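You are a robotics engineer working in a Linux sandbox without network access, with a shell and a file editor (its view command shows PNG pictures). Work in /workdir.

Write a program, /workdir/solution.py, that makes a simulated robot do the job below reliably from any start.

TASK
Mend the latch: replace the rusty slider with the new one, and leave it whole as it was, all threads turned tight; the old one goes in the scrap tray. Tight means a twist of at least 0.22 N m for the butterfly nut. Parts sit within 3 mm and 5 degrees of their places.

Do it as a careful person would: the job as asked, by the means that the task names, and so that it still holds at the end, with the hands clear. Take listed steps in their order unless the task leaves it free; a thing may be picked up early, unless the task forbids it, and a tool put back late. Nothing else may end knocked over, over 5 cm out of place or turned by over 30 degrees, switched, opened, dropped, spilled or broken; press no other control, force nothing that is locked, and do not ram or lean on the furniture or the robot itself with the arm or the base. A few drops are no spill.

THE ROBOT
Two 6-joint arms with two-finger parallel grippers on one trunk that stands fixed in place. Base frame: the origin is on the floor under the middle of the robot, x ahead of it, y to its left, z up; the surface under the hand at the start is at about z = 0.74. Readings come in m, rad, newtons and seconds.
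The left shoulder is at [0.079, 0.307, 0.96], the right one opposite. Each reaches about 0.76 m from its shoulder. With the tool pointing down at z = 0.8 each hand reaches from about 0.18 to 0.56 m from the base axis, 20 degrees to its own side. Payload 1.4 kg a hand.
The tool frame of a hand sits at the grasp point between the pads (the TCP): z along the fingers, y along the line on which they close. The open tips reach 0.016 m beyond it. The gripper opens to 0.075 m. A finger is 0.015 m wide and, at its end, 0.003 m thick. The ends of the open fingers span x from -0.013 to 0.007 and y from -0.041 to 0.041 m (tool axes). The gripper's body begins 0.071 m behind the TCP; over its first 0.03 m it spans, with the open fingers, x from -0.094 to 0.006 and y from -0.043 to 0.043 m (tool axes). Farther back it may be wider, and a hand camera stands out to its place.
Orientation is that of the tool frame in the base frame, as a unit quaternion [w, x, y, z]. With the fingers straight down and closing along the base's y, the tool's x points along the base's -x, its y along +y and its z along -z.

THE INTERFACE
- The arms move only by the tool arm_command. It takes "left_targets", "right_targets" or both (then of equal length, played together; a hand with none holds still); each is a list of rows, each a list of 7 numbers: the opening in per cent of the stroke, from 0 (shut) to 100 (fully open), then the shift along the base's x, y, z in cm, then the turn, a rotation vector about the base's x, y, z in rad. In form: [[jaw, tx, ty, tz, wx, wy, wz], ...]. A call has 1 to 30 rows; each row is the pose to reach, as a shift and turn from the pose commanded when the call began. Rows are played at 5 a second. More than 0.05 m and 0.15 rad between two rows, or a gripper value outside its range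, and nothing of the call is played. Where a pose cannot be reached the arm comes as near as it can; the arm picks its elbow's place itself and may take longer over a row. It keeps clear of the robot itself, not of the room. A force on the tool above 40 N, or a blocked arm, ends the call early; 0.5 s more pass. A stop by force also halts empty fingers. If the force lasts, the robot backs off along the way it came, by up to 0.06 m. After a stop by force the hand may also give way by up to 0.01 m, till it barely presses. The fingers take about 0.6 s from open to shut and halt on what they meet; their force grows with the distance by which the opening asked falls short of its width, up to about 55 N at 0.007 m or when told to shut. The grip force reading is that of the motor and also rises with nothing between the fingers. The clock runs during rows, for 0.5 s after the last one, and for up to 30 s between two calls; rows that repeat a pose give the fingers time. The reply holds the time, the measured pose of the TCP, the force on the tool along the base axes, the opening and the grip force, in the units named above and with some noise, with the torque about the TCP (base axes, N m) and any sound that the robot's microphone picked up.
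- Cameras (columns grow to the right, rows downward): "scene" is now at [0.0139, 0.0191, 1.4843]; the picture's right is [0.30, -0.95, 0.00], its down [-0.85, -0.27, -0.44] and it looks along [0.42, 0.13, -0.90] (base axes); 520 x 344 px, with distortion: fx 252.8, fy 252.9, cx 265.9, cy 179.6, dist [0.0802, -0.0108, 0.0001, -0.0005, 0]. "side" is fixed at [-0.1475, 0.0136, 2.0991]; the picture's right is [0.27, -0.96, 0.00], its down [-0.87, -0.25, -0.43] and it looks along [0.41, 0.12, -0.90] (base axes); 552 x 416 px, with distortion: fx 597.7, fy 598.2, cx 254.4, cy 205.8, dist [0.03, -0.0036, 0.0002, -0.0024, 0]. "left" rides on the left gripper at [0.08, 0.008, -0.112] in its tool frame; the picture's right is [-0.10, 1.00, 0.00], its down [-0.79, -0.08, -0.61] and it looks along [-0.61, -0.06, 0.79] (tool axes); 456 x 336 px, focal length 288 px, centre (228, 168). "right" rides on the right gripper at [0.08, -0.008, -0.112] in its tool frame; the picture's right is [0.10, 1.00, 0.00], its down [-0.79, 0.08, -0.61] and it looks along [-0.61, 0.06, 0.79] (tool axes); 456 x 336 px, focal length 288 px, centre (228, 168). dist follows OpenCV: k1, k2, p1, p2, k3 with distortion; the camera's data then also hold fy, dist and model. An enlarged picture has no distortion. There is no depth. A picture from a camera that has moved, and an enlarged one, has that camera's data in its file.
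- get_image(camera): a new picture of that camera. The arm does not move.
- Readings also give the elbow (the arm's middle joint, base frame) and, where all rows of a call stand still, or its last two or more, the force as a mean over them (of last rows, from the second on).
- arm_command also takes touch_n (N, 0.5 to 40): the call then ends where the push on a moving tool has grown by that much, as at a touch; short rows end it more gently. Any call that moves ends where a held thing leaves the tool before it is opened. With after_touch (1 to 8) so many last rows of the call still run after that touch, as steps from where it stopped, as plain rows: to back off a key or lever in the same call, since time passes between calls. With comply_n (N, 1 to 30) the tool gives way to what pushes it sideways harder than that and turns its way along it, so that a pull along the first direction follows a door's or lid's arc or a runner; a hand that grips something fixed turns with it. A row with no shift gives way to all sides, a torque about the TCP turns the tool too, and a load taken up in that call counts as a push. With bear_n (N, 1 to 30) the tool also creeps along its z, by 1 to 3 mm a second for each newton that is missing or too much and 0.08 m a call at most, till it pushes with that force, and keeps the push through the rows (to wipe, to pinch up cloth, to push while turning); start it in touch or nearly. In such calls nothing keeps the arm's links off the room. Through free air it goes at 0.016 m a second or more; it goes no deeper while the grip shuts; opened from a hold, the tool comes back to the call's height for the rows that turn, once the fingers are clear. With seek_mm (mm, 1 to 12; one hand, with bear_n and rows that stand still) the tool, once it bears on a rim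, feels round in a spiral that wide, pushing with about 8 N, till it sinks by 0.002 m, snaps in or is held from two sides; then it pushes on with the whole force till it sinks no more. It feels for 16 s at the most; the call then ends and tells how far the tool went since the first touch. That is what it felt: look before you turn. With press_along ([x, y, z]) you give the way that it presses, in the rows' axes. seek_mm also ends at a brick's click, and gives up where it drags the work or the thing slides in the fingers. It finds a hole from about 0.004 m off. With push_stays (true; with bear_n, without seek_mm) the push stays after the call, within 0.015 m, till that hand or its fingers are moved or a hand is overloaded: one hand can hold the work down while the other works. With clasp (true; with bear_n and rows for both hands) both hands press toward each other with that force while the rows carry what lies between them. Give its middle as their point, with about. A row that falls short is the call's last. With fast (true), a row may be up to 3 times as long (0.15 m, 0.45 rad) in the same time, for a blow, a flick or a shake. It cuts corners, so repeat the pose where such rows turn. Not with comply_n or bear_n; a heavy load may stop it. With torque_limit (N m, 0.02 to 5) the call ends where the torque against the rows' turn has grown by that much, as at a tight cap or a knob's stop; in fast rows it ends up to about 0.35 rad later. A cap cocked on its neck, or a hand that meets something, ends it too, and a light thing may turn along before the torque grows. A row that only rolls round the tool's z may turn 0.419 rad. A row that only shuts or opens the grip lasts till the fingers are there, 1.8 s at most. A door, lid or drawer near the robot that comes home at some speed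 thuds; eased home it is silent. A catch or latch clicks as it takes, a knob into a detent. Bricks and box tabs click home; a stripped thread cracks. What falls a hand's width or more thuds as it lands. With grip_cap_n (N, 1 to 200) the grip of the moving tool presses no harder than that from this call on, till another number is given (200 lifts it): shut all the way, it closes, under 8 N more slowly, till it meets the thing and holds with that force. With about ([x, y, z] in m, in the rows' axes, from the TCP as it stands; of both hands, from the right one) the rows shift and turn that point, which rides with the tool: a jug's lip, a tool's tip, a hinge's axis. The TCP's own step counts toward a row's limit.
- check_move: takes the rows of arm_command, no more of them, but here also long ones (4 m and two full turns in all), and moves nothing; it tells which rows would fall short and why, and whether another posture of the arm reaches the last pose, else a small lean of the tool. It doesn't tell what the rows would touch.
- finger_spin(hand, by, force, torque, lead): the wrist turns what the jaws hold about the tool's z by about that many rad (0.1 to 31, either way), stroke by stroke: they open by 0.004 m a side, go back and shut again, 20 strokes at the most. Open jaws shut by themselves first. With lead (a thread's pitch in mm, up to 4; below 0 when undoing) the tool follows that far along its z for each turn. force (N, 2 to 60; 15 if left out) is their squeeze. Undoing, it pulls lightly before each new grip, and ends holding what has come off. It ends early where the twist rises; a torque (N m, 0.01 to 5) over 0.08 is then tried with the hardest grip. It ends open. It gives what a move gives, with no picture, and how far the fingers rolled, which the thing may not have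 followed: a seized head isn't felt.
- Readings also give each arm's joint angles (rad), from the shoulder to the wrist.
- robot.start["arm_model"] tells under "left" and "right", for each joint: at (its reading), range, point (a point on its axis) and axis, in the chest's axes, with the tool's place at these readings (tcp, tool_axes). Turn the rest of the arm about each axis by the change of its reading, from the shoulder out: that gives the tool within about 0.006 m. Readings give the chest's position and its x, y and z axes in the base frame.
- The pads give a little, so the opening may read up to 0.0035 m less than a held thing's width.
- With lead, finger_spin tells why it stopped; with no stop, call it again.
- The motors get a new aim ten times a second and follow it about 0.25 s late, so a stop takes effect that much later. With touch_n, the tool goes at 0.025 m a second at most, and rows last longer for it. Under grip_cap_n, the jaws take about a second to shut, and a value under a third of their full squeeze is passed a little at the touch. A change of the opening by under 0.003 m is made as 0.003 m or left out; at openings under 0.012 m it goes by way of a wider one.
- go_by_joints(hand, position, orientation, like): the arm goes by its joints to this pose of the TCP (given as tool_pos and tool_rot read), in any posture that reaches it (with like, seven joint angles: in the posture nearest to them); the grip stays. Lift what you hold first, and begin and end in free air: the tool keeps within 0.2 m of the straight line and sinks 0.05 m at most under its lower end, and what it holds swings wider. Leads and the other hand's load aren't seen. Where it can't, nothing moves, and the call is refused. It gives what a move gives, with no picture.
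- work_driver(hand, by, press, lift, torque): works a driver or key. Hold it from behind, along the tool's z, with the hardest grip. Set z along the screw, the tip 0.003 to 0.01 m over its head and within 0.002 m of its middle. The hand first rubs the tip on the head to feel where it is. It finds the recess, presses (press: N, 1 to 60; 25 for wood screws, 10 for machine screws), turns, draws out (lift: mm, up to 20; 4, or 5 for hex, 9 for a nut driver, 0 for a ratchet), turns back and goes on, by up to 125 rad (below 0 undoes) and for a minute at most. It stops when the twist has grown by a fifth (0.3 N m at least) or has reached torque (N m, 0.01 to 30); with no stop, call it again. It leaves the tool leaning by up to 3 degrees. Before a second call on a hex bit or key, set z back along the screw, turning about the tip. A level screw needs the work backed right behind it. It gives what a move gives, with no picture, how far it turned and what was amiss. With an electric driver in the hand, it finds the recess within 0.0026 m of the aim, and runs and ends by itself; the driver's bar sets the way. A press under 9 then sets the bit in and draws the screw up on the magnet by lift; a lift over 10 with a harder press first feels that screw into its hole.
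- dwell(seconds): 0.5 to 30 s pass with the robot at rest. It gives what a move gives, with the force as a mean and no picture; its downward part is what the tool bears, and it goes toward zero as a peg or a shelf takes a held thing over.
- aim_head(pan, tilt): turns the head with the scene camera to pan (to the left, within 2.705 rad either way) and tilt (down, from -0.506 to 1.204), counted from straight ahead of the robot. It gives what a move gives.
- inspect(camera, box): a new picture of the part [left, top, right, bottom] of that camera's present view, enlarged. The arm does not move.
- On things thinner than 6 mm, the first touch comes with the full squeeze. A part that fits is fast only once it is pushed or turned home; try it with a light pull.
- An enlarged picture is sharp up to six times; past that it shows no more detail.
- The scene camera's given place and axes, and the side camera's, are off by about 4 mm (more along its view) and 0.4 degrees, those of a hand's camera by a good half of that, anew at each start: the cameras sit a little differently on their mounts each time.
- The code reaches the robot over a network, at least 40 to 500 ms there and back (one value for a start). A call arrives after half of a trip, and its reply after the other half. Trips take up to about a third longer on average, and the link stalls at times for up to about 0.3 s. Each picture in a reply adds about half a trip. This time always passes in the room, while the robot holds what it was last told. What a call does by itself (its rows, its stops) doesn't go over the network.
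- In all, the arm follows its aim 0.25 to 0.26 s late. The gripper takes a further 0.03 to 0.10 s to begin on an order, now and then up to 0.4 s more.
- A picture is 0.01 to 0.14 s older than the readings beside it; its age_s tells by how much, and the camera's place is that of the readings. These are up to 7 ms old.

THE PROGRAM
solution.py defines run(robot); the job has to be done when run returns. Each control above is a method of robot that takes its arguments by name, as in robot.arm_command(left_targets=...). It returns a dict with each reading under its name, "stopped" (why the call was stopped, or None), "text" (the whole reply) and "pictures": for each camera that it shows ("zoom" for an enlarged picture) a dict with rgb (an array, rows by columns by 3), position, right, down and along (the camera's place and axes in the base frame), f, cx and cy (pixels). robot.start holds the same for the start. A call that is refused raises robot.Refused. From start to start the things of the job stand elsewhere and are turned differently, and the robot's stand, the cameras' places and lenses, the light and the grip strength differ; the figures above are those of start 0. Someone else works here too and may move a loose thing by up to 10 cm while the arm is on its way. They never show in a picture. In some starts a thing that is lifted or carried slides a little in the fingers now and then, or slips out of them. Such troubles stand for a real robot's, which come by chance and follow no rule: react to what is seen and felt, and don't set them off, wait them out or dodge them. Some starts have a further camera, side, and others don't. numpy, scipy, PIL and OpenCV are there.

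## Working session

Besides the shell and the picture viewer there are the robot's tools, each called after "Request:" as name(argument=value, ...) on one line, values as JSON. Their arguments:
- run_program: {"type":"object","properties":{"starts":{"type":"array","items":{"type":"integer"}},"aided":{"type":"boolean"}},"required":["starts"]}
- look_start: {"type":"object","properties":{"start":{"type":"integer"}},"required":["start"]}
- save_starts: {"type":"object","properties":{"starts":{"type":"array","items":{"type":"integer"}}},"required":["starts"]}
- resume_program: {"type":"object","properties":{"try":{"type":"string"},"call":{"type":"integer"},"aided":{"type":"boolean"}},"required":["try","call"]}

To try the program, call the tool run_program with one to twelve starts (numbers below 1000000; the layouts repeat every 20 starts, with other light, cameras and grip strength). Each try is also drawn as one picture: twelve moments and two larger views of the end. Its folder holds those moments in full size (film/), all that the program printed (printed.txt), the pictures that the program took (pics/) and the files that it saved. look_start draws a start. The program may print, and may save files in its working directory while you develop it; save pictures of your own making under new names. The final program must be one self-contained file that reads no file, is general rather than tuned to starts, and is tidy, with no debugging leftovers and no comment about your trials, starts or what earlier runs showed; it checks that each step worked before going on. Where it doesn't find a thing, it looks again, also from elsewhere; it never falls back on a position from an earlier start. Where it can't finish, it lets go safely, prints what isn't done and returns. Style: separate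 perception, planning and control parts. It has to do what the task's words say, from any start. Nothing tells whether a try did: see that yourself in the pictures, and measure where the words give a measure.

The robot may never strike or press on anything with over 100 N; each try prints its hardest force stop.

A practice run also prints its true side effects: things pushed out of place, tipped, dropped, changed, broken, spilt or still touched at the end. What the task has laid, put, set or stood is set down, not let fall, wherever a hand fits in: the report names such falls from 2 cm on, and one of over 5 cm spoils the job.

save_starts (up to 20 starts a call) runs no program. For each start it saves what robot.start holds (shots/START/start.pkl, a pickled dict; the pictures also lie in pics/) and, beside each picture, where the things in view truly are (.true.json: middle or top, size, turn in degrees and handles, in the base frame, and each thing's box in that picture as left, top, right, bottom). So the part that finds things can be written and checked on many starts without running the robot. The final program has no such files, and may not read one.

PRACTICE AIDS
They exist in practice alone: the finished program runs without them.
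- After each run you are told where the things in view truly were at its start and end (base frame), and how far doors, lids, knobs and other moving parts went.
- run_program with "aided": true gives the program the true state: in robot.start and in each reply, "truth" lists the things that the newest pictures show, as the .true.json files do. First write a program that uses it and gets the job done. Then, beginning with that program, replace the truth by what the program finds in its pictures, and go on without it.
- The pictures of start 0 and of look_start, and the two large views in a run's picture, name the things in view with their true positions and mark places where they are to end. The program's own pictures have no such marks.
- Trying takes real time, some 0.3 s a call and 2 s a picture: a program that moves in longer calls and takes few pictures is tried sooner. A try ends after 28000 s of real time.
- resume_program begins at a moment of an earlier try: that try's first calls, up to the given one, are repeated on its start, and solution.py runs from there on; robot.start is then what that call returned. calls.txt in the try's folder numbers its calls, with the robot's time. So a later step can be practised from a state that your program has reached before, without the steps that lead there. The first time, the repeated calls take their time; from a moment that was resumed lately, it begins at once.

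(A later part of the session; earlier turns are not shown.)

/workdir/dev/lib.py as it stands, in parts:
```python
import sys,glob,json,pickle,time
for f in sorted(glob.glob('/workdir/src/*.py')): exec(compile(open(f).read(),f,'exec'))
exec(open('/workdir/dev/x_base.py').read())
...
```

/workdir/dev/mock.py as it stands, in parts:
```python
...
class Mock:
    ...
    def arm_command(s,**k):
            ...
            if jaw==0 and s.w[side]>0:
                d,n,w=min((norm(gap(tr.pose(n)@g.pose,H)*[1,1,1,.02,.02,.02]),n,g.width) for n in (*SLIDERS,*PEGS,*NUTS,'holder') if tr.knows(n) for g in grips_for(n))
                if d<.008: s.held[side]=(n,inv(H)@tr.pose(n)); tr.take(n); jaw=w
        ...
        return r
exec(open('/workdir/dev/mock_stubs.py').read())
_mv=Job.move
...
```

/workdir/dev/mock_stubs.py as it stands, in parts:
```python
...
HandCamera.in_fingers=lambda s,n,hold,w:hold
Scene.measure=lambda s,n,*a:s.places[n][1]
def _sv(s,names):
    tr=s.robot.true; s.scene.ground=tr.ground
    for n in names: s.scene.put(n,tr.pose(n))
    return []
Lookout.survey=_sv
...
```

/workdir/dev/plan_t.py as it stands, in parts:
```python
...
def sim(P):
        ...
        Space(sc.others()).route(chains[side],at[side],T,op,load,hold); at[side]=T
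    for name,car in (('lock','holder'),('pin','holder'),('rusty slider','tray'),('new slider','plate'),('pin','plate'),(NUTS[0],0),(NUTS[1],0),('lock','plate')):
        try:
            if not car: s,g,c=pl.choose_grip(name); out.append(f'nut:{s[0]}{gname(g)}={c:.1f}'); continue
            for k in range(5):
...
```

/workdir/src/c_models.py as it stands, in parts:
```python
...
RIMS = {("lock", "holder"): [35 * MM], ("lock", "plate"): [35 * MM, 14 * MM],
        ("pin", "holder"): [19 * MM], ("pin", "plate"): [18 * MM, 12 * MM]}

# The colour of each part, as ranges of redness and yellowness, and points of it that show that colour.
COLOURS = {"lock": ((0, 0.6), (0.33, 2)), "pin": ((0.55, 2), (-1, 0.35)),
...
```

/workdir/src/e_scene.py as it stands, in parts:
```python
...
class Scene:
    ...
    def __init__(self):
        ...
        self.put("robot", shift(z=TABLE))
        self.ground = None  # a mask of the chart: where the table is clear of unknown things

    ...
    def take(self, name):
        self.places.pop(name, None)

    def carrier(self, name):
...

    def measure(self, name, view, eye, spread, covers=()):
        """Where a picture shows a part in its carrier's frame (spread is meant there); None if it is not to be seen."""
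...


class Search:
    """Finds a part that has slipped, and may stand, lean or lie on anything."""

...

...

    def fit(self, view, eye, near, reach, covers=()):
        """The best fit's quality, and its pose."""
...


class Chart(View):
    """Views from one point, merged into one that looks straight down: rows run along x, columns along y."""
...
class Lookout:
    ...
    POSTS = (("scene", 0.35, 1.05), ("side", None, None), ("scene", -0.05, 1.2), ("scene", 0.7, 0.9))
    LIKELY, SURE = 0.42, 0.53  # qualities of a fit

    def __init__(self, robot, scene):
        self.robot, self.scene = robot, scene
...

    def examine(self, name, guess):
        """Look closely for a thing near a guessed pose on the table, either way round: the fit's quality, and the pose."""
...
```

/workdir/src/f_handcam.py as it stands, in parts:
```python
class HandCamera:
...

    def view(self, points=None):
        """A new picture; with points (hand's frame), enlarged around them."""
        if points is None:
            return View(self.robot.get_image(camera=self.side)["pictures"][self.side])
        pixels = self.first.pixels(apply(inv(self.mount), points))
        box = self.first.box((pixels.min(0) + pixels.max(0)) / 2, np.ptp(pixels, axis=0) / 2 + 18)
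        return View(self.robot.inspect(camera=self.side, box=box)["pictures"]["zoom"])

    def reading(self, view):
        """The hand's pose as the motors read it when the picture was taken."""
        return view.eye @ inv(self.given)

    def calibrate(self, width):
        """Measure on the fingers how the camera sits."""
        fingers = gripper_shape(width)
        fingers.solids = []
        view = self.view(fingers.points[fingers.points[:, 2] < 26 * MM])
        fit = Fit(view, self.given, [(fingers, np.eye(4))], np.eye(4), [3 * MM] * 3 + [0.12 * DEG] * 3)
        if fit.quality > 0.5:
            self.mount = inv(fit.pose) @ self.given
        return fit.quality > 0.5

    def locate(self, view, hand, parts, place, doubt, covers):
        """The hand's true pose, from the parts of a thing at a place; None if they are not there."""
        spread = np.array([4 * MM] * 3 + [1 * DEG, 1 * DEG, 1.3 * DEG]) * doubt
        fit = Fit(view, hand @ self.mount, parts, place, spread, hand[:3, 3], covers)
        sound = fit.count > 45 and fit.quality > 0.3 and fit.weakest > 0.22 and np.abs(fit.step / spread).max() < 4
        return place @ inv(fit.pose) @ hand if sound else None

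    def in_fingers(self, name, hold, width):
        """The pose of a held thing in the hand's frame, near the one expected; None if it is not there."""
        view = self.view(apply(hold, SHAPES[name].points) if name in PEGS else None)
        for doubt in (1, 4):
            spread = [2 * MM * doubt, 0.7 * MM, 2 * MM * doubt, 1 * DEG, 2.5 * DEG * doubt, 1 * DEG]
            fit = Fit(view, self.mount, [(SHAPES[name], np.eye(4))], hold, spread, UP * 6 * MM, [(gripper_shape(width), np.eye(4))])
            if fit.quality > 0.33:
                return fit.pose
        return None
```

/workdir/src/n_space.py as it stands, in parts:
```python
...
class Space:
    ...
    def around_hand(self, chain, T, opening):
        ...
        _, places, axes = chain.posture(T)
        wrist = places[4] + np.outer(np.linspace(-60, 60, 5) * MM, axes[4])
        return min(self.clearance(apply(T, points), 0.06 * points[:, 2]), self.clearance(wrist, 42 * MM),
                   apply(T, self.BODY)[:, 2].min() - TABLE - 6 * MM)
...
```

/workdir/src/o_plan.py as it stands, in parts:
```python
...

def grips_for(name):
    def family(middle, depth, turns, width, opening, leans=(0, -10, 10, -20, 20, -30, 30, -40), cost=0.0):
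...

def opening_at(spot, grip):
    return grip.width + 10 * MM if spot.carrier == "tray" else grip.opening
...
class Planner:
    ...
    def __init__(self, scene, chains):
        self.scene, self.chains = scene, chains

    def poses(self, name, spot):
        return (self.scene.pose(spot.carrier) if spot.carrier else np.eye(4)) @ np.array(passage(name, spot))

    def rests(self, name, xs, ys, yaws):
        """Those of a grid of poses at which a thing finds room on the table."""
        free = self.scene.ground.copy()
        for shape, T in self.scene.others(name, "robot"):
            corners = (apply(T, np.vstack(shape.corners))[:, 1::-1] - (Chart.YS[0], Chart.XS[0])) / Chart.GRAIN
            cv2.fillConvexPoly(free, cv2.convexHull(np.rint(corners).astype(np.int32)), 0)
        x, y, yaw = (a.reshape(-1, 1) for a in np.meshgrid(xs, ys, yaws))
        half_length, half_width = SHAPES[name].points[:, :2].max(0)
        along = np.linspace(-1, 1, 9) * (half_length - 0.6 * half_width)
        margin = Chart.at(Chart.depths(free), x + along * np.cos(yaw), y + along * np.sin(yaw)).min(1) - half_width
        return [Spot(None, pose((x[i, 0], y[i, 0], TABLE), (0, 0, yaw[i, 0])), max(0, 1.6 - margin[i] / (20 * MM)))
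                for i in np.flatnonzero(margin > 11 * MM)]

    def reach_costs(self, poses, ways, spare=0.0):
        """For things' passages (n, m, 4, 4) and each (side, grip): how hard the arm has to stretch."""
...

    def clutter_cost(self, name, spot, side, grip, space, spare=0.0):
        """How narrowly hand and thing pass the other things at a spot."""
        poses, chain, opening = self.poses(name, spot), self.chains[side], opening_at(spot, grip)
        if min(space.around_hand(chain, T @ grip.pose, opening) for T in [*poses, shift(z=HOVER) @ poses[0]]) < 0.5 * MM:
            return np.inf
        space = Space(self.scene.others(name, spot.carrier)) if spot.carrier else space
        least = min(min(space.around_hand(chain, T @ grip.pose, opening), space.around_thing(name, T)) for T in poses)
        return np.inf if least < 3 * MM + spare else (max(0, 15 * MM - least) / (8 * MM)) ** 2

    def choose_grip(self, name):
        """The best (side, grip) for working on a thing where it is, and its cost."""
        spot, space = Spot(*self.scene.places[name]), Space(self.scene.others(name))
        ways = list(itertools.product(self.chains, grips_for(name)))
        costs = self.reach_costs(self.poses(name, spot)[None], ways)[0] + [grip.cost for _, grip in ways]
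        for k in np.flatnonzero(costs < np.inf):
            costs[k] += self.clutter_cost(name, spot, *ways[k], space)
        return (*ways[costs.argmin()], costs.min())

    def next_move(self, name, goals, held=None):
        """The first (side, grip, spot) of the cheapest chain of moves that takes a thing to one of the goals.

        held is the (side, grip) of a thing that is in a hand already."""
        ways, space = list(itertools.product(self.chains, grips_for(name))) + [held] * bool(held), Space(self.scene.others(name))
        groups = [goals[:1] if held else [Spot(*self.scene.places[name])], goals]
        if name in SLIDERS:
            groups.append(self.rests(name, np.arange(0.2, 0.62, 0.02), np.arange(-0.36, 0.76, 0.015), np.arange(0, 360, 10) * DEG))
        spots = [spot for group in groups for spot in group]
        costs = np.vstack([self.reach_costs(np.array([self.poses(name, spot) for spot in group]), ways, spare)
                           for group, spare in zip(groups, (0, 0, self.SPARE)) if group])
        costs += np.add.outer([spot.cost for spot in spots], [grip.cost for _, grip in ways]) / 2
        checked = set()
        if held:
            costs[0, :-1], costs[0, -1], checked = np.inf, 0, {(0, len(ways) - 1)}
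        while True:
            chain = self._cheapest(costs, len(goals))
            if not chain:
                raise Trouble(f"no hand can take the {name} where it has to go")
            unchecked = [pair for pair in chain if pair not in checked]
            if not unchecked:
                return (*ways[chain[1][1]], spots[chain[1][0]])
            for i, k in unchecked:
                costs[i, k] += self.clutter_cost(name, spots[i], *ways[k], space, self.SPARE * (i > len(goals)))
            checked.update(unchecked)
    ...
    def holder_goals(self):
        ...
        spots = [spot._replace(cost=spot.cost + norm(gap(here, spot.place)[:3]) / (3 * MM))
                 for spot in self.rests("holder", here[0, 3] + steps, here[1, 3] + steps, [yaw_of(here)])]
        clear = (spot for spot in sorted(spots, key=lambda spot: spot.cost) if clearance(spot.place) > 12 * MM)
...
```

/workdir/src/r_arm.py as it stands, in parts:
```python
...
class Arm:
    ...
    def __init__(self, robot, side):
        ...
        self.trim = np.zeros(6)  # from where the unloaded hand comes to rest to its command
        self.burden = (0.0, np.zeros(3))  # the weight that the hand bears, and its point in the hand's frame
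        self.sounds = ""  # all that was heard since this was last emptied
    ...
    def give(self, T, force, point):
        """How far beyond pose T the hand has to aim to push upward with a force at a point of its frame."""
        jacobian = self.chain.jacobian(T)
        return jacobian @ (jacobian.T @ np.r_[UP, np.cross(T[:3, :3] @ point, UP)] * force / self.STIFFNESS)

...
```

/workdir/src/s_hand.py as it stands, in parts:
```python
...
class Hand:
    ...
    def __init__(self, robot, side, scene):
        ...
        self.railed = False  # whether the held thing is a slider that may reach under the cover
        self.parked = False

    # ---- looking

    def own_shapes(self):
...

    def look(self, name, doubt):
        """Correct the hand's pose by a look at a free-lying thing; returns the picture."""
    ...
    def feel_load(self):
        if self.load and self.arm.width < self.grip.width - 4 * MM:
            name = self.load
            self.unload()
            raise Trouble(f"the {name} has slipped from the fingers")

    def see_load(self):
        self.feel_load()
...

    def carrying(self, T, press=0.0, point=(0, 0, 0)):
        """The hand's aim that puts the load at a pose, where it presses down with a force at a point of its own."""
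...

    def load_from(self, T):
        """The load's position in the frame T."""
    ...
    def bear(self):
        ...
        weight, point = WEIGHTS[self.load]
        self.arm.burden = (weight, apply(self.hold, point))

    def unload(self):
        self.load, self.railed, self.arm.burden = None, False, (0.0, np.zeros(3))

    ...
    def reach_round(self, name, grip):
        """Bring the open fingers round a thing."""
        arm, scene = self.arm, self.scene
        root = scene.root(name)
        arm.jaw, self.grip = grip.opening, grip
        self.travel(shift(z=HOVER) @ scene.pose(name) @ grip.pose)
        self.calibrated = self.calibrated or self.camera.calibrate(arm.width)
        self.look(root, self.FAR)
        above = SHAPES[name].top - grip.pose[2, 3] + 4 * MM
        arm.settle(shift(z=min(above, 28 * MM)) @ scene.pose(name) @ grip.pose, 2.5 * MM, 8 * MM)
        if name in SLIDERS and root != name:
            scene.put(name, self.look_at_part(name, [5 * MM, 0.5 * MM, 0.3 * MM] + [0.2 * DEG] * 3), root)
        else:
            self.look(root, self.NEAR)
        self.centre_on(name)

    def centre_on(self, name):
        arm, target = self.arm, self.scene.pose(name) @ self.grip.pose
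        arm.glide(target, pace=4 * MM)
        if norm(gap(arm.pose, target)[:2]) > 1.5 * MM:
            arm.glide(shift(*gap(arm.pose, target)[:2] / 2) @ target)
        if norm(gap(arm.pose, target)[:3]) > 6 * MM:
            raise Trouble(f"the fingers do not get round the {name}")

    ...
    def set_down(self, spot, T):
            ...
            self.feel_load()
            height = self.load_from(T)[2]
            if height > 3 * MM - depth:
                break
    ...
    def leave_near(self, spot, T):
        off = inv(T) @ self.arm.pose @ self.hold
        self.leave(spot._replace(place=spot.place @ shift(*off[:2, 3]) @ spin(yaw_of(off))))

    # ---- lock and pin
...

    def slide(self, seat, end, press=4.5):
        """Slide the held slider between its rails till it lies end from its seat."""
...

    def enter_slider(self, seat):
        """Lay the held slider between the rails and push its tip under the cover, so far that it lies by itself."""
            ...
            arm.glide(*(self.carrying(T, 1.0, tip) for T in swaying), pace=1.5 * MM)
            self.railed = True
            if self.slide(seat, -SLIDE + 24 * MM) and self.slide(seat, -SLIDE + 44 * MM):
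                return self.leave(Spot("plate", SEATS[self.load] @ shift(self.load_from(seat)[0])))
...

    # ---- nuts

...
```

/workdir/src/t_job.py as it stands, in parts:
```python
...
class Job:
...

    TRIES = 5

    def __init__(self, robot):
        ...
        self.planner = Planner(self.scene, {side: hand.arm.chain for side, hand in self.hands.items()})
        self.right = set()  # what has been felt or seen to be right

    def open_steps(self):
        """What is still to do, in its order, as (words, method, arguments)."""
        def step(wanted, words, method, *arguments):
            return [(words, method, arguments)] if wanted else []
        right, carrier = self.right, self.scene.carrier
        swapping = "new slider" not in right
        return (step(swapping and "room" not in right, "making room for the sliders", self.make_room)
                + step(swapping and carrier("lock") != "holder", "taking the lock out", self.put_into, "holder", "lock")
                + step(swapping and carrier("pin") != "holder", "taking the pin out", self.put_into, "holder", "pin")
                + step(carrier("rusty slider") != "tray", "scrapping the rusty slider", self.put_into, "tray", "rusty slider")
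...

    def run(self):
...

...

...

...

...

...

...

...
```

```bash
cd /workdir; cp -r src old/src_026
cd dev; cat ed.py; cat > t.py <<'E'
from ed import *
S='/workdir/src/'
f=S+'r_arm.py'
sub(f,'''self.burden = (0.0, np.zeros(3))  # the weight that the hand bears, and its point in the hand's frame''','''self.burden = np.zeros((2, 3))  # the force with which the hand bears a load, and its point in the hand's frame''')
sub(f,'to push upward with a force at','to push with a force at')
sub(f,'np.r_[UP, np.cross(T[:3, :3] @ point, UP)] * force / self.STIFFNESS','np.r_[force, np.cross(T[:3, :3] @ point, force)] / self.STIFFNESS')
f=S+'n_space.py'
sub(f,'np.linspace(-60, 60, 5) * MM','np.linspace(-56, 72, 5) * MM'); sub(f,'wrist, 42 * MM','wrist, 46 * MM')

f=S+'c_models.py'
sub(f,'''# The colour of each part,''','''# How far a part may be shifted and turned from where it is thought to sit in a hole, in the rails, or in the tray.
PLAY = {"hole": [0.5 * MM, 0.5 * MM, 3 * MM] + [0.3 * DEG] * 3, "plate": [5 * MM, 0.5 * MM, 0.3 * MM] + [0.2 * DEG] * 3,
        "tray": [5 * MM, 5 * MM, 1 * MM, 0.5 * DEG, 0.5 * DEG, 2 * DEG]}

# The colour of each part,''')

f=S+'e_scene.py'
sub(f,'''        self.ground = None  #''','''        self.last = {}  # the last known pose of each thing that was taken away or lost
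        self.ground = None  #''')
sub(f,'''        self.places.pop(name, None)
''','''        if self.knows(name):
            self.last[name] = self.pose(name)
        self.places.pop(name, None)
''')
between(f,'''    def measure(self, name, view''','''class Search:''','''    def astray(self, name):
        """Whether a part neither sits in a carrier nor is a slider flat on the table."""
        T = self.pose(name)
        return not self.carrier(name) and (name in PEGS or abs(T[2, 3] - TABLE) + tilt_of(T) > 1e-4)

    def at_home(self, name):
        return self.carrier(name) == "plate" and norm(gap(self.places[name][1], SEATS[name])[:3]) < 2.5 * MM

    def seats(self, name):
        """The (carrier, place) pairs at which a part may sit, the expected one first."""
        seats = [self.places[name]] if self.carrier(name) else []
        if name in PEGS:
            seats += [(carrier, places[name] @ shift(z=z)) for z in (0, 12 * MM) for carrier, places in (("plate", SEATS), ("holder", HOLES))]
        elif name in self.last and self.knows("plate"):
            x = (inv(self.pose("plate") @ SEATS[name]) @ self.last[name])[0, 3]
            seats.append(("plate", SEATS[name] @ shift(np.clip(x, 10 * MM - SLIDE, 0))))
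        return [(carrier, place) for carrier, place in seats if self.knows(carrier)]

    def measure(self, name, carrier, place, view, eye, covers=()):
        """The fit, in a carrier's frame, of a part near a place in it."""
        back = inv(self.pose(carrier))
        covers = [(shape, back @ T) for shape, T in [*covers, *self.others(name)]]
        return Fit(view, back @ eye, self.group(name), place, PLAY["hole" if name in PEGS else carrier], covers=covers)


''')
between(f,'''    def fit(self, view, eye, near, reach''','''class Chart(View):''','''    def fit(self, view, eye, guesses, spread, covers=()):
        """The best of the fits from several guesses."""
        return max((Fit(view, eye, [(self.shape, np.eye(4))], T, spread, apply(T, self.shape.middle), covers) for T in guesses),
                   key=lambda fit: fit.quality)


''')
sub(f,'''    LIKELY, SURE = 0.42, 0.53  # qualities of a fit
''','''    LIKELY, SURE = 0.42, 0.53  # qualities of a fit
    SPREAD = [6 * MM, 6 * MM, 6 * MM, 0.5 * DEG, 0.5 * DEG, 2 * DEG]
''')
s=open(f).read(); s=s[:s.index('    def examine(self, name, guess):')]+'''    def close_up(self, name, T):
        return self.zoom(apply(T, SHAPES[name].middle), SHAPES[name].radius + 10 * MM)

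    def examine(self, name, guess):
        """Look closely for a thing near a guessed pose on the table, either way round: the fit's quality, and the pose."""
        if name in SLIDERS and (self.chart.redness(guess) > 0) != (name == "rusty slider"):
            return 0.0, guess
        view = self.close_up(name, guess)
        fit = max((Fit(view, view.eye, self.scene.group(name), guess @ spin(turn), self.SPREAD, covers=self.scene.others(name))
                   for turn in (0, np.pi)), key=lambda f: f.quality)
        eye, ray = view.eye[:3, 3], fit.pose[:3, 3] - view.eye[:3, 3]
        return fit.quality, shift(*(eye + ray * (TABLE - eye[2]) / ray[2])) @ spin(yaw_of(fit.pose))

    def find_on_table(self, name, least):
        scene, found = self.scene, None
        for guess in self.chart.candidates(scene.group(name), scene.others(name), 4):
            quality, T = self.examine(name, guess)
            if quality > least and (name not in SLIDERS or Space(scene.others(name)).around_thing(name, shift(z=3 * MM) @ T) > -2 * MM):
                least, found = quality, T
                if quality > self.SURE:
                    break
        if found is not None:
            scene.put(name, found)
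        return found is not None

    def find_seated(self, name, carrier, place):
        scene, T = self.scene, self.scene.pose(carrier)
        view = self.close_up(name, T @ place)
        eye = T @ inv(Fit(view, view.eye, scene.group(carrier), T, self.SPREAD, covers=scene.others(carrier)).pose) @ view.eye
        fit = scene.measure(name, carrier, place, view, eye)
        seen = fit.quality * min(1, 2.5 * colour_scores(view, name, inv(eye) @ T @ fit.pose).item()) > self.LIKELY
        if seen:
            scene.put(name, place if norm(fit.step[:3]) < 2.5 * MM else fit.pose, carrier)
        return seen

    def find_fallen(self, name, near, least):
        """Look for a part in any attitude around a pose."""
        scene, search, middle = self.scene, Search(self.scene, name), SHAPES[name].middle
        near = shift(z=TABLE + 30 * MM - apply(near, middle)[2]) @ near
        view, tried, found = self.zoom(apply(near, middle), 0.17), [], None
        spread = [2 * MM] * 3 + [7 * DEG, 7 * DEG, 7 * DEG if name in PEGS else 1 * DEG]
        for guess in search.guesses(view, view.eye, near, 0.25 if name in PEGS else 0.09):
            if len(tried) < 4 and all(norm(apply(guess, middle) - place) > 25 * MM for place in tried):
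                tried.append(apply(guess, middle))
                guess = search.landed(guess, view.eye)
                close = self.close_up(name, guess)
                guesses = [search.landed(T, close.eye) for T in search.guesses(close, close.eye, guess, 12 * MM)[:6]]
                fit = search.fit(close, close.eye, guesses, spread) if guesses else None
                if fit and fit.quality > least:
                    least, found = fit.quality, search.landed(fit.pose, close.eye)
                    if least > self.SURE:
                        break
        if found is not None:
            scene.put(name, found)
            if name == "rusty slider" and scene.knows("tray"):
                place = inv(scene.pose("tray")) @ found
                if (np.abs(apply(place, SHAPES[name].points)[:, :2]) < SHAPES["tray"].points[:, :2].max(0)).all():
                    scene.put(name, place, "tray")
        return found is not None

    def find(self, name):
        """Look for a thing where it is likeliest first. To overrule a part's known seat takes a sure sight."""
        scene = self.scene
        if name not in SLIDERS + PEGS:
            return self.find_on_table(name, self.LIKELY)
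        if any(self.find_seated(name, *seat) for seat in scene.seats(name)):
            return True
        least, nears = self.SURE if scene.carrier(name) else self.LIKELY, []
        if scene.knows(name):
            nears = [scene.pose(name)]
        elif name in scene.last:
            last = scene.last[name]
            nears = ([last @ spin(turn * DEG) for turn in (0, 45, -45)] if name in SLIDERS else
                     [last] + [shift(x, y) for x in (0.33, 0.58) for y in (0.55, 0.15, -0.2)])
        return (name in SLIDERS and self.find_on_table(name, least)) or any(self.find_fallen(name, near, least) for near in nears)

    def survey(self, held):
        """Find all but the held things anew, from one post after another; returns those whose place is not known."""
        scene = self.scene
        names = [name for name in ("plate", "tray", *LEAFLETS, "holder", *SLIDERS, *PEGS) if name not in held]
        for name in names:
            if not scene.carrier(name):
                scene.take(name)
        for post in self.posts:
            self.go_to(post)
            self.chart = Chart([self.wide] + [self.zoom((x, y, TABLE), 0.2) for x in (0.58, 0.32) for y in (-0.18, 0.58, 0.2)])
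            names = [name for name in names if not self.find(name)]
            if post == self.posts[0]:
                scene.ground = self.chart.ground(scene.others())
            if not names:
                break
        return [name for name in names if not scene.knows(name)]
'''
open(f,'w').write(s)

f=S+'o_plan.py'
between(f,'def grips_for(name):','def opening_at','''def grips_for(name, lying=False):
    """A peg that is not upright is taken with such a lean that the hand can turn it upright."""
    def family(middle, depth, turns, width, opening, leans=(0, -10, 10, -20, 20, -30, 30, -40), cost=0.0):
        return [Grip(shift(*(middle + UP * min(abs(lean), 40) / 12) * MM) @ spin(turn * DEG) @ pitch(lean * DEG) @ shift(z=-depth * MM),
                     width * MM, opening * MM, cost + (lean / 35) ** 2) for turn in turns for lean in leans]
    if name in SLIDERS:
        return family((-102, 0, 23), 10, (90, -90), 6, 26) + family((-7, 0, 7), 6.2, (0, 180), 30, 48, (0, -15, 15, -30), 2.0)
    if name in NUTS:
        return family((0, 0, 17), 7, (90, -90), 38, 55, (0, -10, 10, -20, 20))
    if name == "holder":
        return family((0, 0, 30), 10, (0, 180), 60, 75)
    height, width, opening = (46, 24, 40) if name == "lock" else (31, 15, 32)
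    if not lying:
        return family((0, 0, height), 7.5, range(0, 360, 15), width, opening)
    return [grip for turn, sign, cost in ((0, -1, 0.0), (180, 1, 3.0))
            for grip in family((0, 0, height - 2.5), width / 5, [turn], width, opening - 3, sign * np.arange(-20, 101, 5), cost)]


''')
sub(f,'''        self.scene, self.chains = scene, chains

''','''        self.scene, self.chains = scene, chains
        self.chosen, self.shunned = [], []  # the last choice, and those that led to trouble, as (thing, side, grip's pose)

    def shun_last_choice(self):
        self.chosen, self.shunned = [], self.shunned + self.chosen

    def ways(self, name, lying=False):
        """The (side, grip) pairs for a thing; those that are like a shunned one cost more."""
        def cost(side, grip):
            return grip.cost + sum(max(0, 1 - norm(gap(grip.pose, T)[3:]) / 0.5) for *whose, T in self.shunned if whose == [name, side])
        return [(side, grip._replace(cost=cost(side, grip))) for side in self.chains for grip in grips_for(name, lying)]

''')
sub(f,'''    def rests(self, name, xs, ys, yaws):
        """Those of a grid of poses at which a thing finds room on the table."""''','''    def free_spots(self, name, xs, ys, yaws, lie=np.eye(4)):
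        """Those of a grid of poses at which a thing, lying in some way, finds room on the table."""''')
sub(f,'''half_length, half_width = SHAPES[name].points[:, :2].max(0)''','''half_length, half_width = apply(lie, SHAPES[name].points)[:, :2].max(0)''')
sub(f,'''pose((x[i, 0], y[i, 0], TABLE), (0, 0, yaw[i, 0])), max''','''pose((x[i, 0], y[i, 0], TABLE), (0, 0, yaw[i, 0])) @ lie, max''')
sub(f,'''    def reach_costs(''','''    def rests(self, name, lying=False):
        """The spots at which a part can be put down on the table."""
        lie = pitch(LYING_TILTS[name] if lying else 0) @ shift(*-SHAPES[name].middle * UP)
        lie = shift(z=-apply(lie, np.vstack([SHAPES[name].points, np.zeros(3)]))[:, 2].min()) @ lie
        step = 1 if name in SLIDERS else 2
        return self.free_spots(name, np.arange(0.2, 0.62, 0.02 * step), np.arange(-0.36, 0.76, 0.015 * step), np.arange(0, 360, 10 * step) * DEG, lie)

    def reach_costs(''')
sub(f,'self.rests("holder", here','self.free_spots("holder", here')
between(f,'    def clutter_cost(','''        spots = [spot for group''','''    def clutter_cost(self, name, spot, side, grip, space, spare=0.0):
        """How narrowly hand and thing pass the other things at a spot."""
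        poses, chain, opening = self.poses(name, spot), self.chains[side], opening_at(spot, grip)
        least = min(space.around_hand(chain, T @ grip.pose, opening) for T in [*poses, shift(z=HOVER) @ poses[0]])
        if not spot.carrier and spot.place is self.scene.places.get(name, (None, None))[1]:
            return np.inf if least < -2 * MM else (max(0, 15 * MM - least) / (8 * MM)) ** 2 + (max(0, 4 * MM - least) / MM) ** 2
        if least < 0.5 * MM:
            return np.inf
        space = Space(self.scene.others(name, spot.carrier)) if spot.carrier else space
        least = min(min(space.around_hand(chain, T @ grip.pose, opening), space.around_thing(name, T)) for T in poses)
        return np.inf if least < 3 * MM + spare else (max(0, 15 * MM - least) / (8 * MM)) ** 2

    def choose_grip(self, name):
        """The best (side, grip) for working on a thing where it is."""
        spot, space, ways = Spot(*self.scene.places[name]), Space(self.scene.others(name)), self.ways(name)
        costs = self.reach_costs(self.poses(name, spot)[None], ways)[0] + [grip.cost for _, grip in ways]
        for k in np.flatnonzero(costs < np.inf):
            costs[k] += self.clutter_cost(name, spot, *ways[k], space)
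        if costs.min() == np.inf:
            raise Trouble(f"no hand gets at the {name}")
        return self._choose(name, *ways[costs.argmin()])

    def _choose(self, name, side, grip):
        self.chosen = [(name, side, grip.pose)]
        return side, grip

    def next_move(self, name, goals, held=None):
        """The first (side, grip, spot) of the cheapest chain of moves that takes a thing to one of the goals.

        held is the (side, grip) of a thing that is in a hand already; with no goals, that is just put down."""
        lying = name in PEGS and (tilt_of(held[1].pose) > 45 * DEG if held else tilt_of(self.scene.pose(name)) > 12 * DEG)
        ways, space = self.ways(name, lying) + [held] * bool(held), Space(self.scene.others(name))
        goals = goals or self.rests(name, lying)
        groups = [goals[:1] if held else [Spot(*self.scene.places[name])], goals, self.rests(name, lying) if lying or name in SLIDERS else []]
        if not goals:
            raise Trouble(f"there is no room for the {name}")
''')
sub(f,'return (*ways[chain[1][1]], spots[chain[1][0]])','return (*self._choose(name, *ways[chain[1][1]]), spots[chain[1][0]])')
sub(S+'c_models.py','''# How far a part may be shifted''','''LYING_TILTS = {"lock": 83 * DEG, "pin": 95 * DEG}

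# How far a part may be shifted''')
sub(S+'c_models.py','''("pin", "plate"): [18 * MM, 12 * MM]}

''','''("pin", "plate"): [18 * MM, 12 * MM]}
''')
E
python3 t.py; sed -n 17,29p ../src/b_shapes.py; grep -n "\.top\b" ../src/*.py
```

```text
def sub(f,a,b):
    f='/workdir/'+f; s=open(f).read(); assert s.count(a)==1,(f,a[:50],s.count(a)); open(f,'w').write(s.replace(a,b))
def between(f,a,b,new):
    f='/workdir/'+f; s=open(f).read(); i=s.index(a); j=s.index(b,i) if b else len(s); open(f,'w').write(s[:i]+new+s[j:])

    @property
    def radius(self):
        return np.linalg.norm(self.points[:, :2], axis=1).max()

    @property
    def top(self):
        return np.vstack(self.corners)[:, 2].max()

    @property
    def middle(self):
        return (self.points.min(0) + self.points.max(0)) / 2

../src/s_hand.py:108:        above = SHAPES[name].top - grip.pose[2, 3] + 4 * MMTraceback (most recent call last):
  File "/workdir/dev/t.py", line 4, in <module>
    sub(f,'''self.burden = (0.0, np.zeros(3))  # the weight that the hand bears, and its point in the hand's frame''','''self.burden = np.zeros((2, 3))  # the force with which the hand bears a load, and its point in the hand's frame''')
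    ~~~^^^^^^^^^^^^^^^^^^^^^^^^^^^^^^^^^^^^^^^^^^^^^^^^^^^^^^^^^^^^^^^^^^^^^^^^^^^^^^^^^^^^^^^^^^^^^^^^^^^^^^^^^^^^^^^^^^^^^^^^^^^^^^^^^^^^^^^^^^^^^^^^^^^^^^^^^^^^^^^^^^^^^^^^^^^^^^^^^^^^^^^^^^^^^^^^^^^^^^^^^^^^^^^^^^^^^^^^^^^^^^^^^^^^^
  File "/workdir/dev/ed.py", line 2, in sub
    f='/workdir/'+f; s=open(f).read(); assert s.count(a)==1,(f,a[:50],s.count(a)); open(f,'w').write(s.replace(a,b))
                       ~~~~^^^
FileNotFoundError: [Errno 2] No such file or directory: '/workdir//workdir/src/r_arm.py'
```

```bash
cd /workdir/dev; sed -i "s#f='/workdir/'+f;#f=f if f[0]=='/' else '/workdir/'+f;#" ed.py; python3 t.py && cat > t.py <<'E'
from ed import *
S='/workdir/src/'
sub(S+'b_shapes.py','''    @property
    def top(self):
        return np.vstack(self.corners)[:, 2].max()

''','')
f=S+'s_hand.py'
sub(f,'''        self.parked = False

    # ---- looking''','''        self.parked = False
        self.missed = None  # the thing that the last look did not find

    # ---- looking''')
between(f,'    def look(self, name, doubt):','    def see_load(self):','''    def view(self, points=None):
        """A new picture, and the camera's true pose."""
        view = self.camera.view(points)
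        self.arm.read = self.camera.reading(view)
        return view, self.arm.pose @ self.camera.mount

    def look(self, name, doubt):
        """Correct the hand's pose by a look at a free-lying thing.

        A large correction means that the thing has been moved, unless it stays when the thing has been found anew."""
        arm, scene, (view, _) = self.arm, self.scene, self.view()
        first = not arm.faults.any()
        most = np.inf if name == self.missed else (26 if first else 16) * MM
        for wide in (2.5, 4) if first else (doubt, 2 * doubt):
            seen = self.camera.locate(view, arm.pose, scene.group(name), scene.pose(name), wide, self.own_shapes() + scene.others(name))
            if seen is not None and norm(gap(arm.pose, seen)[:2]) < most:
                self.missed = None
                arm.correct(seen)
                return view, arm.pose @ self.camera.mount
        self.missed = name
        raise Trouble(f"the {name} is not where it was")

    def look_at_part(self, name):
        """Where a part sits in its carrier."""
        carrier, place = self.scene.places[name]
        fit = self.scene.measure(name, carrier, place, *self.look(carrier, self.NEAR), self.own_shapes())
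        if fit.quality < 0.3 or fit.weakest < 0.2:
            raise Trouble(f"the {name} is not to be seen in its place")
        return fit.pose

    def study(self, name):
        """Correct a fallen part's pose by a close look."""
        T, middle = self.scene.pose(name), shift(*SHAPES[name].middle)
        around = apply(inv(self.arm.pose) @ T @ middle, np.vstack([np.eye(3), -np.eye(3)]) * 36 * MM)
        guesses = [T @ middle @ pitch(nod * (12 if name in PEGS else 4) * DEG) @ inv(middle) for nod in (0, -1, 1)]
        spread = [6 * MM, 6 * MM, 6 * MM] + [6 * DEG, 6 * DEG, (6 if name in PEGS else 3) * DEG]
        fit = Search(self.scene, name).fit(*self.view(around if name in PEGS else None), guesses, spread, self.own_shapes())
        if fit.quality < 0.3:
            raise Trouble(f"the {name} is not where it seemed to lie")
        self.scene.put(name, fit.pose)

    def feel_load(self):
        name = self.load
        if self.has_lost_load():
            raise Trouble(f"the {name} has slipped from the fingers")

    def has_lost_load(self):
        lost = self.load and self.arm.width < self.grip.width - 4 * MM
        if lost:
            self.scene.last[self.load] = self.arm.pose @ self.hold
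            self.unload()
        return lost

''')
between(f,'    def carrying(','    def load_from','''    def carrying(self, T, press=0.0, point=(0, 0, 0), urge=0.0):
        """The hand's aim that puts the load at a pose, where a point of it presses down and is urged along its x."""
        hand = T @ inv(self.hold)
        return nudged(hand, self.arm.give(hand, urge * T[:3, 0] - press * UP, apply(self.hold, point)))

''')
sub(f,'(weight, apply(self.hold, point))','(weight * UP, apply(self.hold, point))')
sub(f,'None, False, (0.0, np.zeros(3))','None, False, np.zeros((2, 3))')
between(f,'''        arm, scene = self.arm, self.scene
        root = scene.root(name)''','    def centre_on','''        arm, scene = self.arm, self.scene
        arm.jaw, self.grip = grip.opening, grip
        self.travel(shift(z=HOVER) @ scene.pose(name) @ grip.pose)
        self.calibrated = self.calibrated or self.camera.calibrate(arm.width)
        self.sight(name, self.FAR)
        target = scene.pose(name) @ grip.pose
        above = apply(scene.pose(name), SHAPES[name].points)[:, 2].max() - target[2, 3] + 4 * MM
        arm.settle(shift(z=min(above, 28 * MM)) @ target, 2.5 * MM, 8 * MM)
        self.sight(name, self.NEAR)
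        self.centre_on(name)

    def sight(self, name, doubt):
        scene = self.scene
        if scene.astray(name):
            self.study(name)
        elif name in SLIDERS and scene.carrier(name) and doubt == self.NEAR:
            scene.put(name, self.look_at_part(name), scene.carrier(name))
        else:
            self.look(scene.root(name), doubt)

''')
sub(f,'''        if self.load and self.arm.width < self.grip.width - 4 * MM:
            self.unload()
        if not self.load:
            return self.let_go() if self.low else None
''','''        if not self.load or self.has_lost_load():
            return self.let_go() if self.low else None
        if self.load == "holder":
            return self.let_go()
''')
sub(f,'''            height = self.load_from(T)[2]
''','''            height = gap(T, arm.pose @ self.hold)[2]
''')
sub(f,'''        off = inv(T) @ self.arm.pose @ self.hold
        self.leave(spot._replace(place=spot.place @ shift(*off[:2, 3]) @ spin(yaw_of(off))))
''','''        """Leave the load where it has come to rest, near a spot whose pose is T."""
        rested = nudged(T, gap(T, self.arm.pose @ self.hold) * (1, 1, 0, 0, 0, 1))
        self.leave(spot._replace(place=spot.place @ inv(T) @ rested))
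''')
between(f,'    def slide(self, seat','    def enter_slider','''    def slide(self, seat, end, urge=0.0, press=2.0):
        """Slide the held slider between its rails toward a place; returns how far it is off.

        If the soft arm were merely left behind, it would twist the slider and wedge it; urged on, it does not."""
        self.arm.glide(self.carrying(seat @ shift(end), press, (max(0, -end - 50 * MM) * 0.8, 0, 0), urge), pace=4 * MM)
        self.feel_load()
        return self.load_from(seat)[0] - end

    def draw_slider(self, seat):
        """Draw the held slider's tip from under the cover, see that it is clear, and lift it."""
        for urge in (2.5, 4.5, 7):
            self.slide(seat, 2 * MM - SLIDE, -urge)
            self.look("plate", self.FAR)
            if self.load_from(seat)[0] < 4 * MM - SLIDE:
                self.railed = False
                return self.rise()
        raise Trouble(f"the {self.load} does not come clear of the cover")

''')
between(f,'''            self.railed = True
            if self.slide''','    # ---- nuts','''            self.slide(seat, -SLIDE, 0, 4.5)
            self.railed = True
            if any(self.slide(seat, 26 * MM - SLIDE, urge, 4.5) > -8 * MM for urge in (2.5, 4.5)):
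                return self.leave(Spot("plate", SEATS[self.load] @ shift(self.load_from(seat)[0])))
            self.draw_slider(seat)
        raise Trouble(f"the {self.load} does not go under the cover")

    def seat_slider(self, seat):
        """Slide the held slider to its very place; the shut fingers tell where it is."""
        aim = 0.0
        for _ in range(10):
            self.look("plate", self.NEAR)
            off = self.load_from(seat)[0]
            if abs(off) < 0.7 * MM:
                return self.leave(Spot("plate", SEATS[self.load]))
            aim = np.clip(aim - 0.7 * off, -6 * MM, 6 * MM) * (aim * off <= 0)
            self.slide(seat, aim, -0.6 * np.sign(off))
        raise Trouble(f"the {self.load} does not come to its place")

''')

f=S+'t_job.py'
between(f,'''        self.right = set()''','''    def hand(self, side):''','''        self.right = set()  # what has been felt or seen to be right
        self.holder_shift = np.zeros(3)  # how far the holder has been moved aside

    def open_steps(self):
        """What is still to do, in its order, as (words, method, arguments)."""
        def step(wanted, words, method, *arguments):
            return [(words, method, arguments)] if wanted else []

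        def misplaced(peg):
            return carrier(peg) != "holder" and (swapping or not carrier(peg))
        right, carrier = self.right, self.scene.carrier
        swapping = "new slider" not in right
        return (step(swapping and "room" not in right, "making room for the sliders", self.make_room)
                + step(misplaced("lock"), "standing the lock in the holder", self.put_into, "holder", "lock")
                + step(misplaced("pin"), "standing the pin in the holder", self.put_into, "holder", "pin")
                + step(carrier("rusty slider") != "tray", "scrapping the rusty slider", self.put_into, "tray", "rusty slider")
                + step(swapping, "fitting the new slider", self.fit_slider)
                + step("pin" not in right, "fitting the pin", self.fit_peg, "pin")
                + step(NUTS[0] not in right, "tightening the first nut", self.tighten, NUTS[0])
                + step(NUTS[1] not in right, "tightening the second nut", self.tighten, NUTS[1])
                + step("lock" not in right, "fitting the lock", self.fit_peg, "lock")
                + step(norm(self.holder_shift) > 32 * MM, "putting the holder back", self.restore_holder)
                + step("all" not in right, "the last look", self.check))

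    def run(self):
        failures, sure = Counter(), False
        while self.open_steps() and max(failures.values(), default=0) < self.TRIES:
            words = self.open_steps()[0][0]
            try:
                if not sure:
                    self.survey()
                words, method, arguments = self.open_steps()[0]
                method(*arguments)
                sure = True
            except Trouble as trouble:
                print(f"Trouble in {words}: {trouble}.")
                self.planner.shun_last_choice()
                failures[words] += 1
                sure = False
        if self.open_steps():
            self.give_up()
        else:
            print("The latch is mended.")

    def give_up(self):
        for action in (self.free_hands, self.empty_hands, self.free_hands) * 2:
            try:
                action()
            except Trouble as trouble:
                print(f"Trouble in letting go: {trouble}.")
        print(f"Not done: {', '.join(words for words, _, _ in self.open_steps())}.")

''')
between(f,'''    def survey(self):''','''    def move(self''','''    def empty_hands(self, keep=None):
        """Put down on the table whatever else the hands hold."""
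        for hand in self.hands.values():
            if hand.load not in (None, keep):
                self.move(hand.load, *self.planner.next_move(hand.load, [], hand.way))

    def survey(self):
        self.free_hands()
        missing = set(self.lookout.survey([hand.load for hand in self.hands.values()])) - set(LEAFLETS)
        self.right -= {"room"} | {part for part in ("new slider", *PEGS) if not self.scene.at_home(part)}
        if missing:
            raise Trouble(f"the {' and the '.join(sorted(missing))} cannot be found")

''')
between(f,'''        if not hand.load:
            hand.reach_round''','''    def fit_slider''','''        self.right.discard(name)
        if not hand.load:
            hand.reach_round(name, grip)
            if name in SLIDERS and source == "plate":
                hand.shove(name, 8 * MM - SLIDE)
            hand.take(name)
            if name == "holder":
                return hand.drag(spot)
            if name in PEGS and source:
                hand.draw_peg(source)
            elif source == "plate":
                hand.draw_slider(self.scene.pose("plate") @ SEATS[name])
            else:
                hand.rise()
        end = self.planner.poses(name, spot)[0]
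        if name in PEGS and spot.carrier:
            hand.insert_peg(spot, end)
            if spot.carrier == "plate":
                hand.push_home(end)
            else:
                hand.leave(spot)
            hand.look_at_part(name)
        elif spot.carrier == "plate":
            hand.enter_slider(end)
        else:
            hand.set_down(spot, end)

    def bring(self, name, goals):
        """Take a thing to one of the goals, by way of the table where one grip does not serve."""
        self.empty_hands(keep=name)
        for _ in range(6):
            held = next((hand.way for hand in self.hands.values() if hand.load), None)
            side, grip, spot = self.planner.next_move(name, goals, held)
            self.move(name, side, grip, spot)
            if any(spot is goal for goal in goals):
                return
        raise Trouble(f"the {name} gets no nearer to its place")

    def put_into(self, carrier, name):
        self.bring(name, self.planner.goals(name, carrier))

    def move_holder(self, goals):
        before = self.scene.pose("holder")
        self.bring("holder", goals)
        self.holder_shift += gap(before, self.scene.pose("holder"))[:3]

    def make_room(self):
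        goals = self.planner.holder_goals()
        if goals:
            self.move_holder(goals)
        self.right.add("room")

    def restore_holder(self):
        self.move_holder([Spot(None, shift(*-self.holder_shift) @ self.scene.pose("holder"))])

    def work_on(self, name):
        self.empty_hands()
        side, grip = self.planner.choose_grip(name)
        return self.hand(side), grip

''')
sub(f,'''    def holding(self, name):
        return next((hand for hand in self.hands.values() if hand.load == name), None)

''','')
sub(f,'''        self.survey()
        self.right.add("all")''','''        self.survey()
        if len(self.open_steps()) > 1:
            raise Trouble("a part is not in its place")
        self.right.add("all")''')
sub(f,'TRIES = 5','TRIES = 6')
sub(S+'s_hand.py','''    # ---- looking
''','''    @property
    def way(self):
        """How the load is held, for the planner."""
        return self.arm.side, self.grip._replace(pose=inv(self.hold))

    # ---- looking
''')
E
python3 t.py; sed -n 20,33p plan_t.py
```

```text
            for k in range(5):
                if sc.carrier(name)==car: break
                s,g,sp=pl.next_move(name,pl.goals(name,car))
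                A=pl.poses(name,Spot(*sc.places[name])); B=pl.poses(name,sp)
                if not (name in PEGS and car=='plate'): out.append(f"{name[:3]}:{s[0]}{gname(g)}"+('' if sp.carrier else '>(%.0f,%.0f,%.0f)'%(*sp.place[:2,3]*100,yaw_of(sp.place)/DEG))+'r%.2f'%min(chains[s].room(np.vstack([A,B])@g.pose)))
                go(s,shift(z=HOVER)@A[0]@g.pose,g.opening); sc.take(name); at[s]=A[-1]@g.pose
                go(s,B[-1]@g.pose,g.width,name,inv(g.pose)); sc.put(name,sp.place,sp.carrier); at[s]=shift(z=HOVER)@B[0]@g.pose
        except Trouble as t:
            out.append(f'!!{name}:{str(t)[:12]}'); sp=pl.goals(name,car)[0]; sc.put(name,sp.place,car)
    return out
if __name__=='__main__':
    print(chains['left'].knuckle,chains['left'].wrist,chains['left'].limits/DEG,chains['left'].base*1000)
    for s in map(int,sys.argv[1:]):
        t=time.time(); print(s,*sim(layout(s)),'%.0fs'%(time.time()-t),flush=True)
```

```bash
cd /workdir/dev; cat > t.py <<'E'
from ed import *
S='/workdir/src/'
between(S+'s_hand.py','''        for _ in range(10):
            self.look("plate"''','''        raise Trouble(f"the {self.load} does not come to its place")''','''        for _ in range(12):
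            self.look("plate", self.NEAR)
            if abs(self.load_from(seat)[0]) < 0.7 * MM:
                return self.leave(Spot("plate", SEATS[self.load]))
            aim = np.clip(aim - 0.8 * self.slide(seat, aim), -10 * MM, 10 * MM)
''')
f=S+'s_hand.py'
sub(f,'toward a place; returns how far it is off.','toward a distance from its seat; returns the one it gets to.')
sub(f,'return self.load_from(seat)[0] - end','return self.load_from(seat)[0]')
sub(f,'urge, 4.5) > -8 * MM for','urge, 4.5) > 18 * MM - SLIDE for')
f=S+'o_plan.py'
sub(f,'''    def clutter_cost(self, name, spot, side, grip, space, spare=0.0):
        """How narrowly hand and thing pass the other things at a spot."""''','''    def clutter_cost(self, name, spot, side, grip, space, spare=0.0, lies_there=False):
        """How narrowly hand and thing pass the other things at a spot. Round a fallen part the fingers may brush them."""''')
sub(f,'if not spot.carrier and spot.place is self.scene.places.get(name, (None, None))[1]:','if lies_there and not spot.carrier:')
sub(f,'self.SPARE * (i > len(goals)))','self.SPARE * (i > len(goals)), i == 0)')
sub('dev/plan_t.py',"s,g,c=pl.choose_grip(name); out.append(f'nut:{s[0]}{gname(g)}={c:.1f}')","s,g=pl.choose_grip(name)")
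sub('dev/plan_t.py',"    for name,car in","""    G=pl.holder_goals()
    if G:
        s,g,sp=pl.next_move('holder',G); out.append('H%.0f'%(norm(gap(sc.pose('holder'),sp.place)[:3])*1000)); sc.put('holder',sp.place)
    for name,car in""")
f='/workdir/dev/mock_stubs.py'
sub(f,"Scene.measure=lambda s,n,*a:s.places[n][1]","Scene.measure=lambda s,n,*a:namedtuple('F','quality weakest pose')(1,1,s.places[n][1])\nSearch.fit=lambda s,v,e,g,*a:namedtuple('F','quality weakest pose')(1,1,g[0])")
sub(f,"""    for n in names: s.scene.put(n,tr.pose(n))
""","""    for n in ('plate','tray',*LEAFLETS,'holder',*SLIDERS,*PEGS):
        if n not in names and not s.scene.carrier(n): s.scene.put(n,tr.pose(n))
""")
sub('dev/mock.py',"for g in grips_for(n))","for g in grips_for(n)+grips_for(n,True))")
E
python3 t.py; (python3 plan_t.py 0 1 2 3 4 5 6 7 8 9 > /tmp/p1 & python3 plan_t.py 10 11 12 13 14 15 16 17 18 19 > /tmp/p2; wait); cat /tmp/p1 /tmp/p2 | grep -E '^[0-9]+ '
```

```text
0 loc:lw24/0/0r0.33 pin:lw15/0/0r0.35 rus:lw6/90/0>(32,57,50)r0.50 rus:lw6/-90/-20r0.25 new:rw6/90/0>(40,-1,-30)r0.37 new:lw6/90/0r0.32 8s
1 H10 loc:lw24/0/0r0.33 pin:lw15/0/0r0.34 rus:lw6/90/-10>(30,54,-120)r0.46 rus:lw6/-90/0r0.29 new:lw6/-90/0>(44,0,-40)r0.57 new:lw6/90/-10r0.56 8s
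2 H10 loc:lw24/0/0r0.35 pin:lw15/0/0r0.47 rus:lw6/90/0>(26,-3,100)r0.28 rus:rw6/-90/10r0.47 new:lw6/90/-40r0.31 8s
3 loc:lw24/0/-30r0.35 pin:lw15/75/10r0.29 rus:lw6/90/0>(36,60,50)r0.51 rus:lw6/-90/-20r0.29 new:rw6/90/0>(38,2,-30)r0.31 new:lw6/90/0r0.35 7s
4 loc:lw24/15/-30r0.39 pin:lw15/75/10r0.29 rus:lw6/90/-30r0.29 new:lw30/180/-15>(38,3,-150)r0.49 new:lw6/90/-10r0.36 6s
5 H35 loc:lw24/0/0r0.32 pin:lw15/0/0r0.45 rus:lw6/90/0>(26,60,-90)r0.34 rus:lw6/90/-40r0.32 new:lw6/90/10r0.53 6s
6 loc:lw24/0/-30r0.38 pin:lw15/0/10r0.26 rus:lw6/90/-10>(34,-6,-90)r0.36 rus:rw6/90/0r0.34 new:rw6/90/0>(42,-6,-40)r0.38 new:lw6/90/-10r0.36 7s
7 loc:lw24/0/0r0.35 pin:lw15/0/0r0.50 rus:lw6/90/-40r0.32 new:lw30/0/0>(30,62,60)r0.46 new:lw6/90/0r0.47 5s
8 loc:lw24/0/-30r0.38 pin:lw15/0/10r0.26 rus:lw6/90/0>(34,5,-90)r0.51 rus:rw6/90/-30r0.28 new:rw30/180/-15>(36,-1,-80)r0.41 new:lw6/90/0r0.51 7s
9 loc:lw24/0/0r0.33 pin:lw15/0/0r0.35 rus:lw6/90/10r0.17 new:lw6/90/-30r0.29 5s
10 loc:lw24/0/0r0.40 pin:lw15/0/0r0.33 rus:lw6/90/0>(36,71,20)r0.41 rus:lw6/90/-20r0.29 new:lw30/0/15>(32,3,-130)r0.44 new:lw6/90/-10r0.64 7s
11 loc:lw24/165/-20r0.26 pin:lw15/0/0r0.28 rus:lw6/90/-30r0.26 new:lw6/90/-10r0.36 4s
12 loc:lw24/75/10r0.29 pin:lw15/0/0r0.35 rus:lw6/90/0>(30,60,60)r0.44 rus:lw6/-90/0r0.34 new:lw6/90/-10r0.11 5s
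13 H21 loc:lw24/0/10r0.26 pin:lw15/0/0r0.33 rus:lw6/90/-40r0.31 new:lw6/-90/0>(30,6,120)r0.42 new:lw6/90/0r0.39 7s
14 H40 loc:lw24/0/0r0.35 pin:lw15/15/0r0.42 rus:lw6/90/10r0.27 new:lw30/0/0>(36,0,-40)r0.39 new:lw6/90/0r0.51 5s
15 loc:lw24/0/0r0.33 pin:lw15/0/0r0.35 rus:lw6/90/0>(34,39,-170)r0.50 rus:lw6/-90/-30r0.31 new:rw30/180/-15>(34,-6,-170)r0.46 new:lw6/90/-20r0.31 9s
16 loc:lw24/0/0r0.43 pin:lw15/0/0r0.58 rus:lw6/90/-20>(36,-10,-150)r0.28 rus:rw6/-90/0r0.37 new:rw6/-90/10>(32,-7,-140)r0.41 new:lw6/90/-10r0.38 7s
17 loc:lw24/0/-20r0.32 pin:lw15/0/0r0.32 rus:lw6/90/0>(40,38,-170)r0.42 rus:lw6/-90/-30r0.38 new:lw6/-90/0>(40,38,10)r0.47 new:lw6/90/0r0.62 7s
18 H11 loc:lw24/0/10r0.25 pin:lw15/0/0r0.34 rus:lw6/90/0>(30,-1,-90)r0.40 rus:rw6/90/0r0.30 new:rw6/90/0>(40,-7,-40)r0.47 new:lw6/90/0r0.40 8s
19 loc:lw24/0/-30r0.35 pin:lw15/75/10r0.29 rus:lw6/90/0>(30,-15,-90)r0.43 rus:rw6/90/0r0.64 new:lw6/-90/0>(38,3,-30)r0.59 new:lw6/90/0r0.39 7s
```

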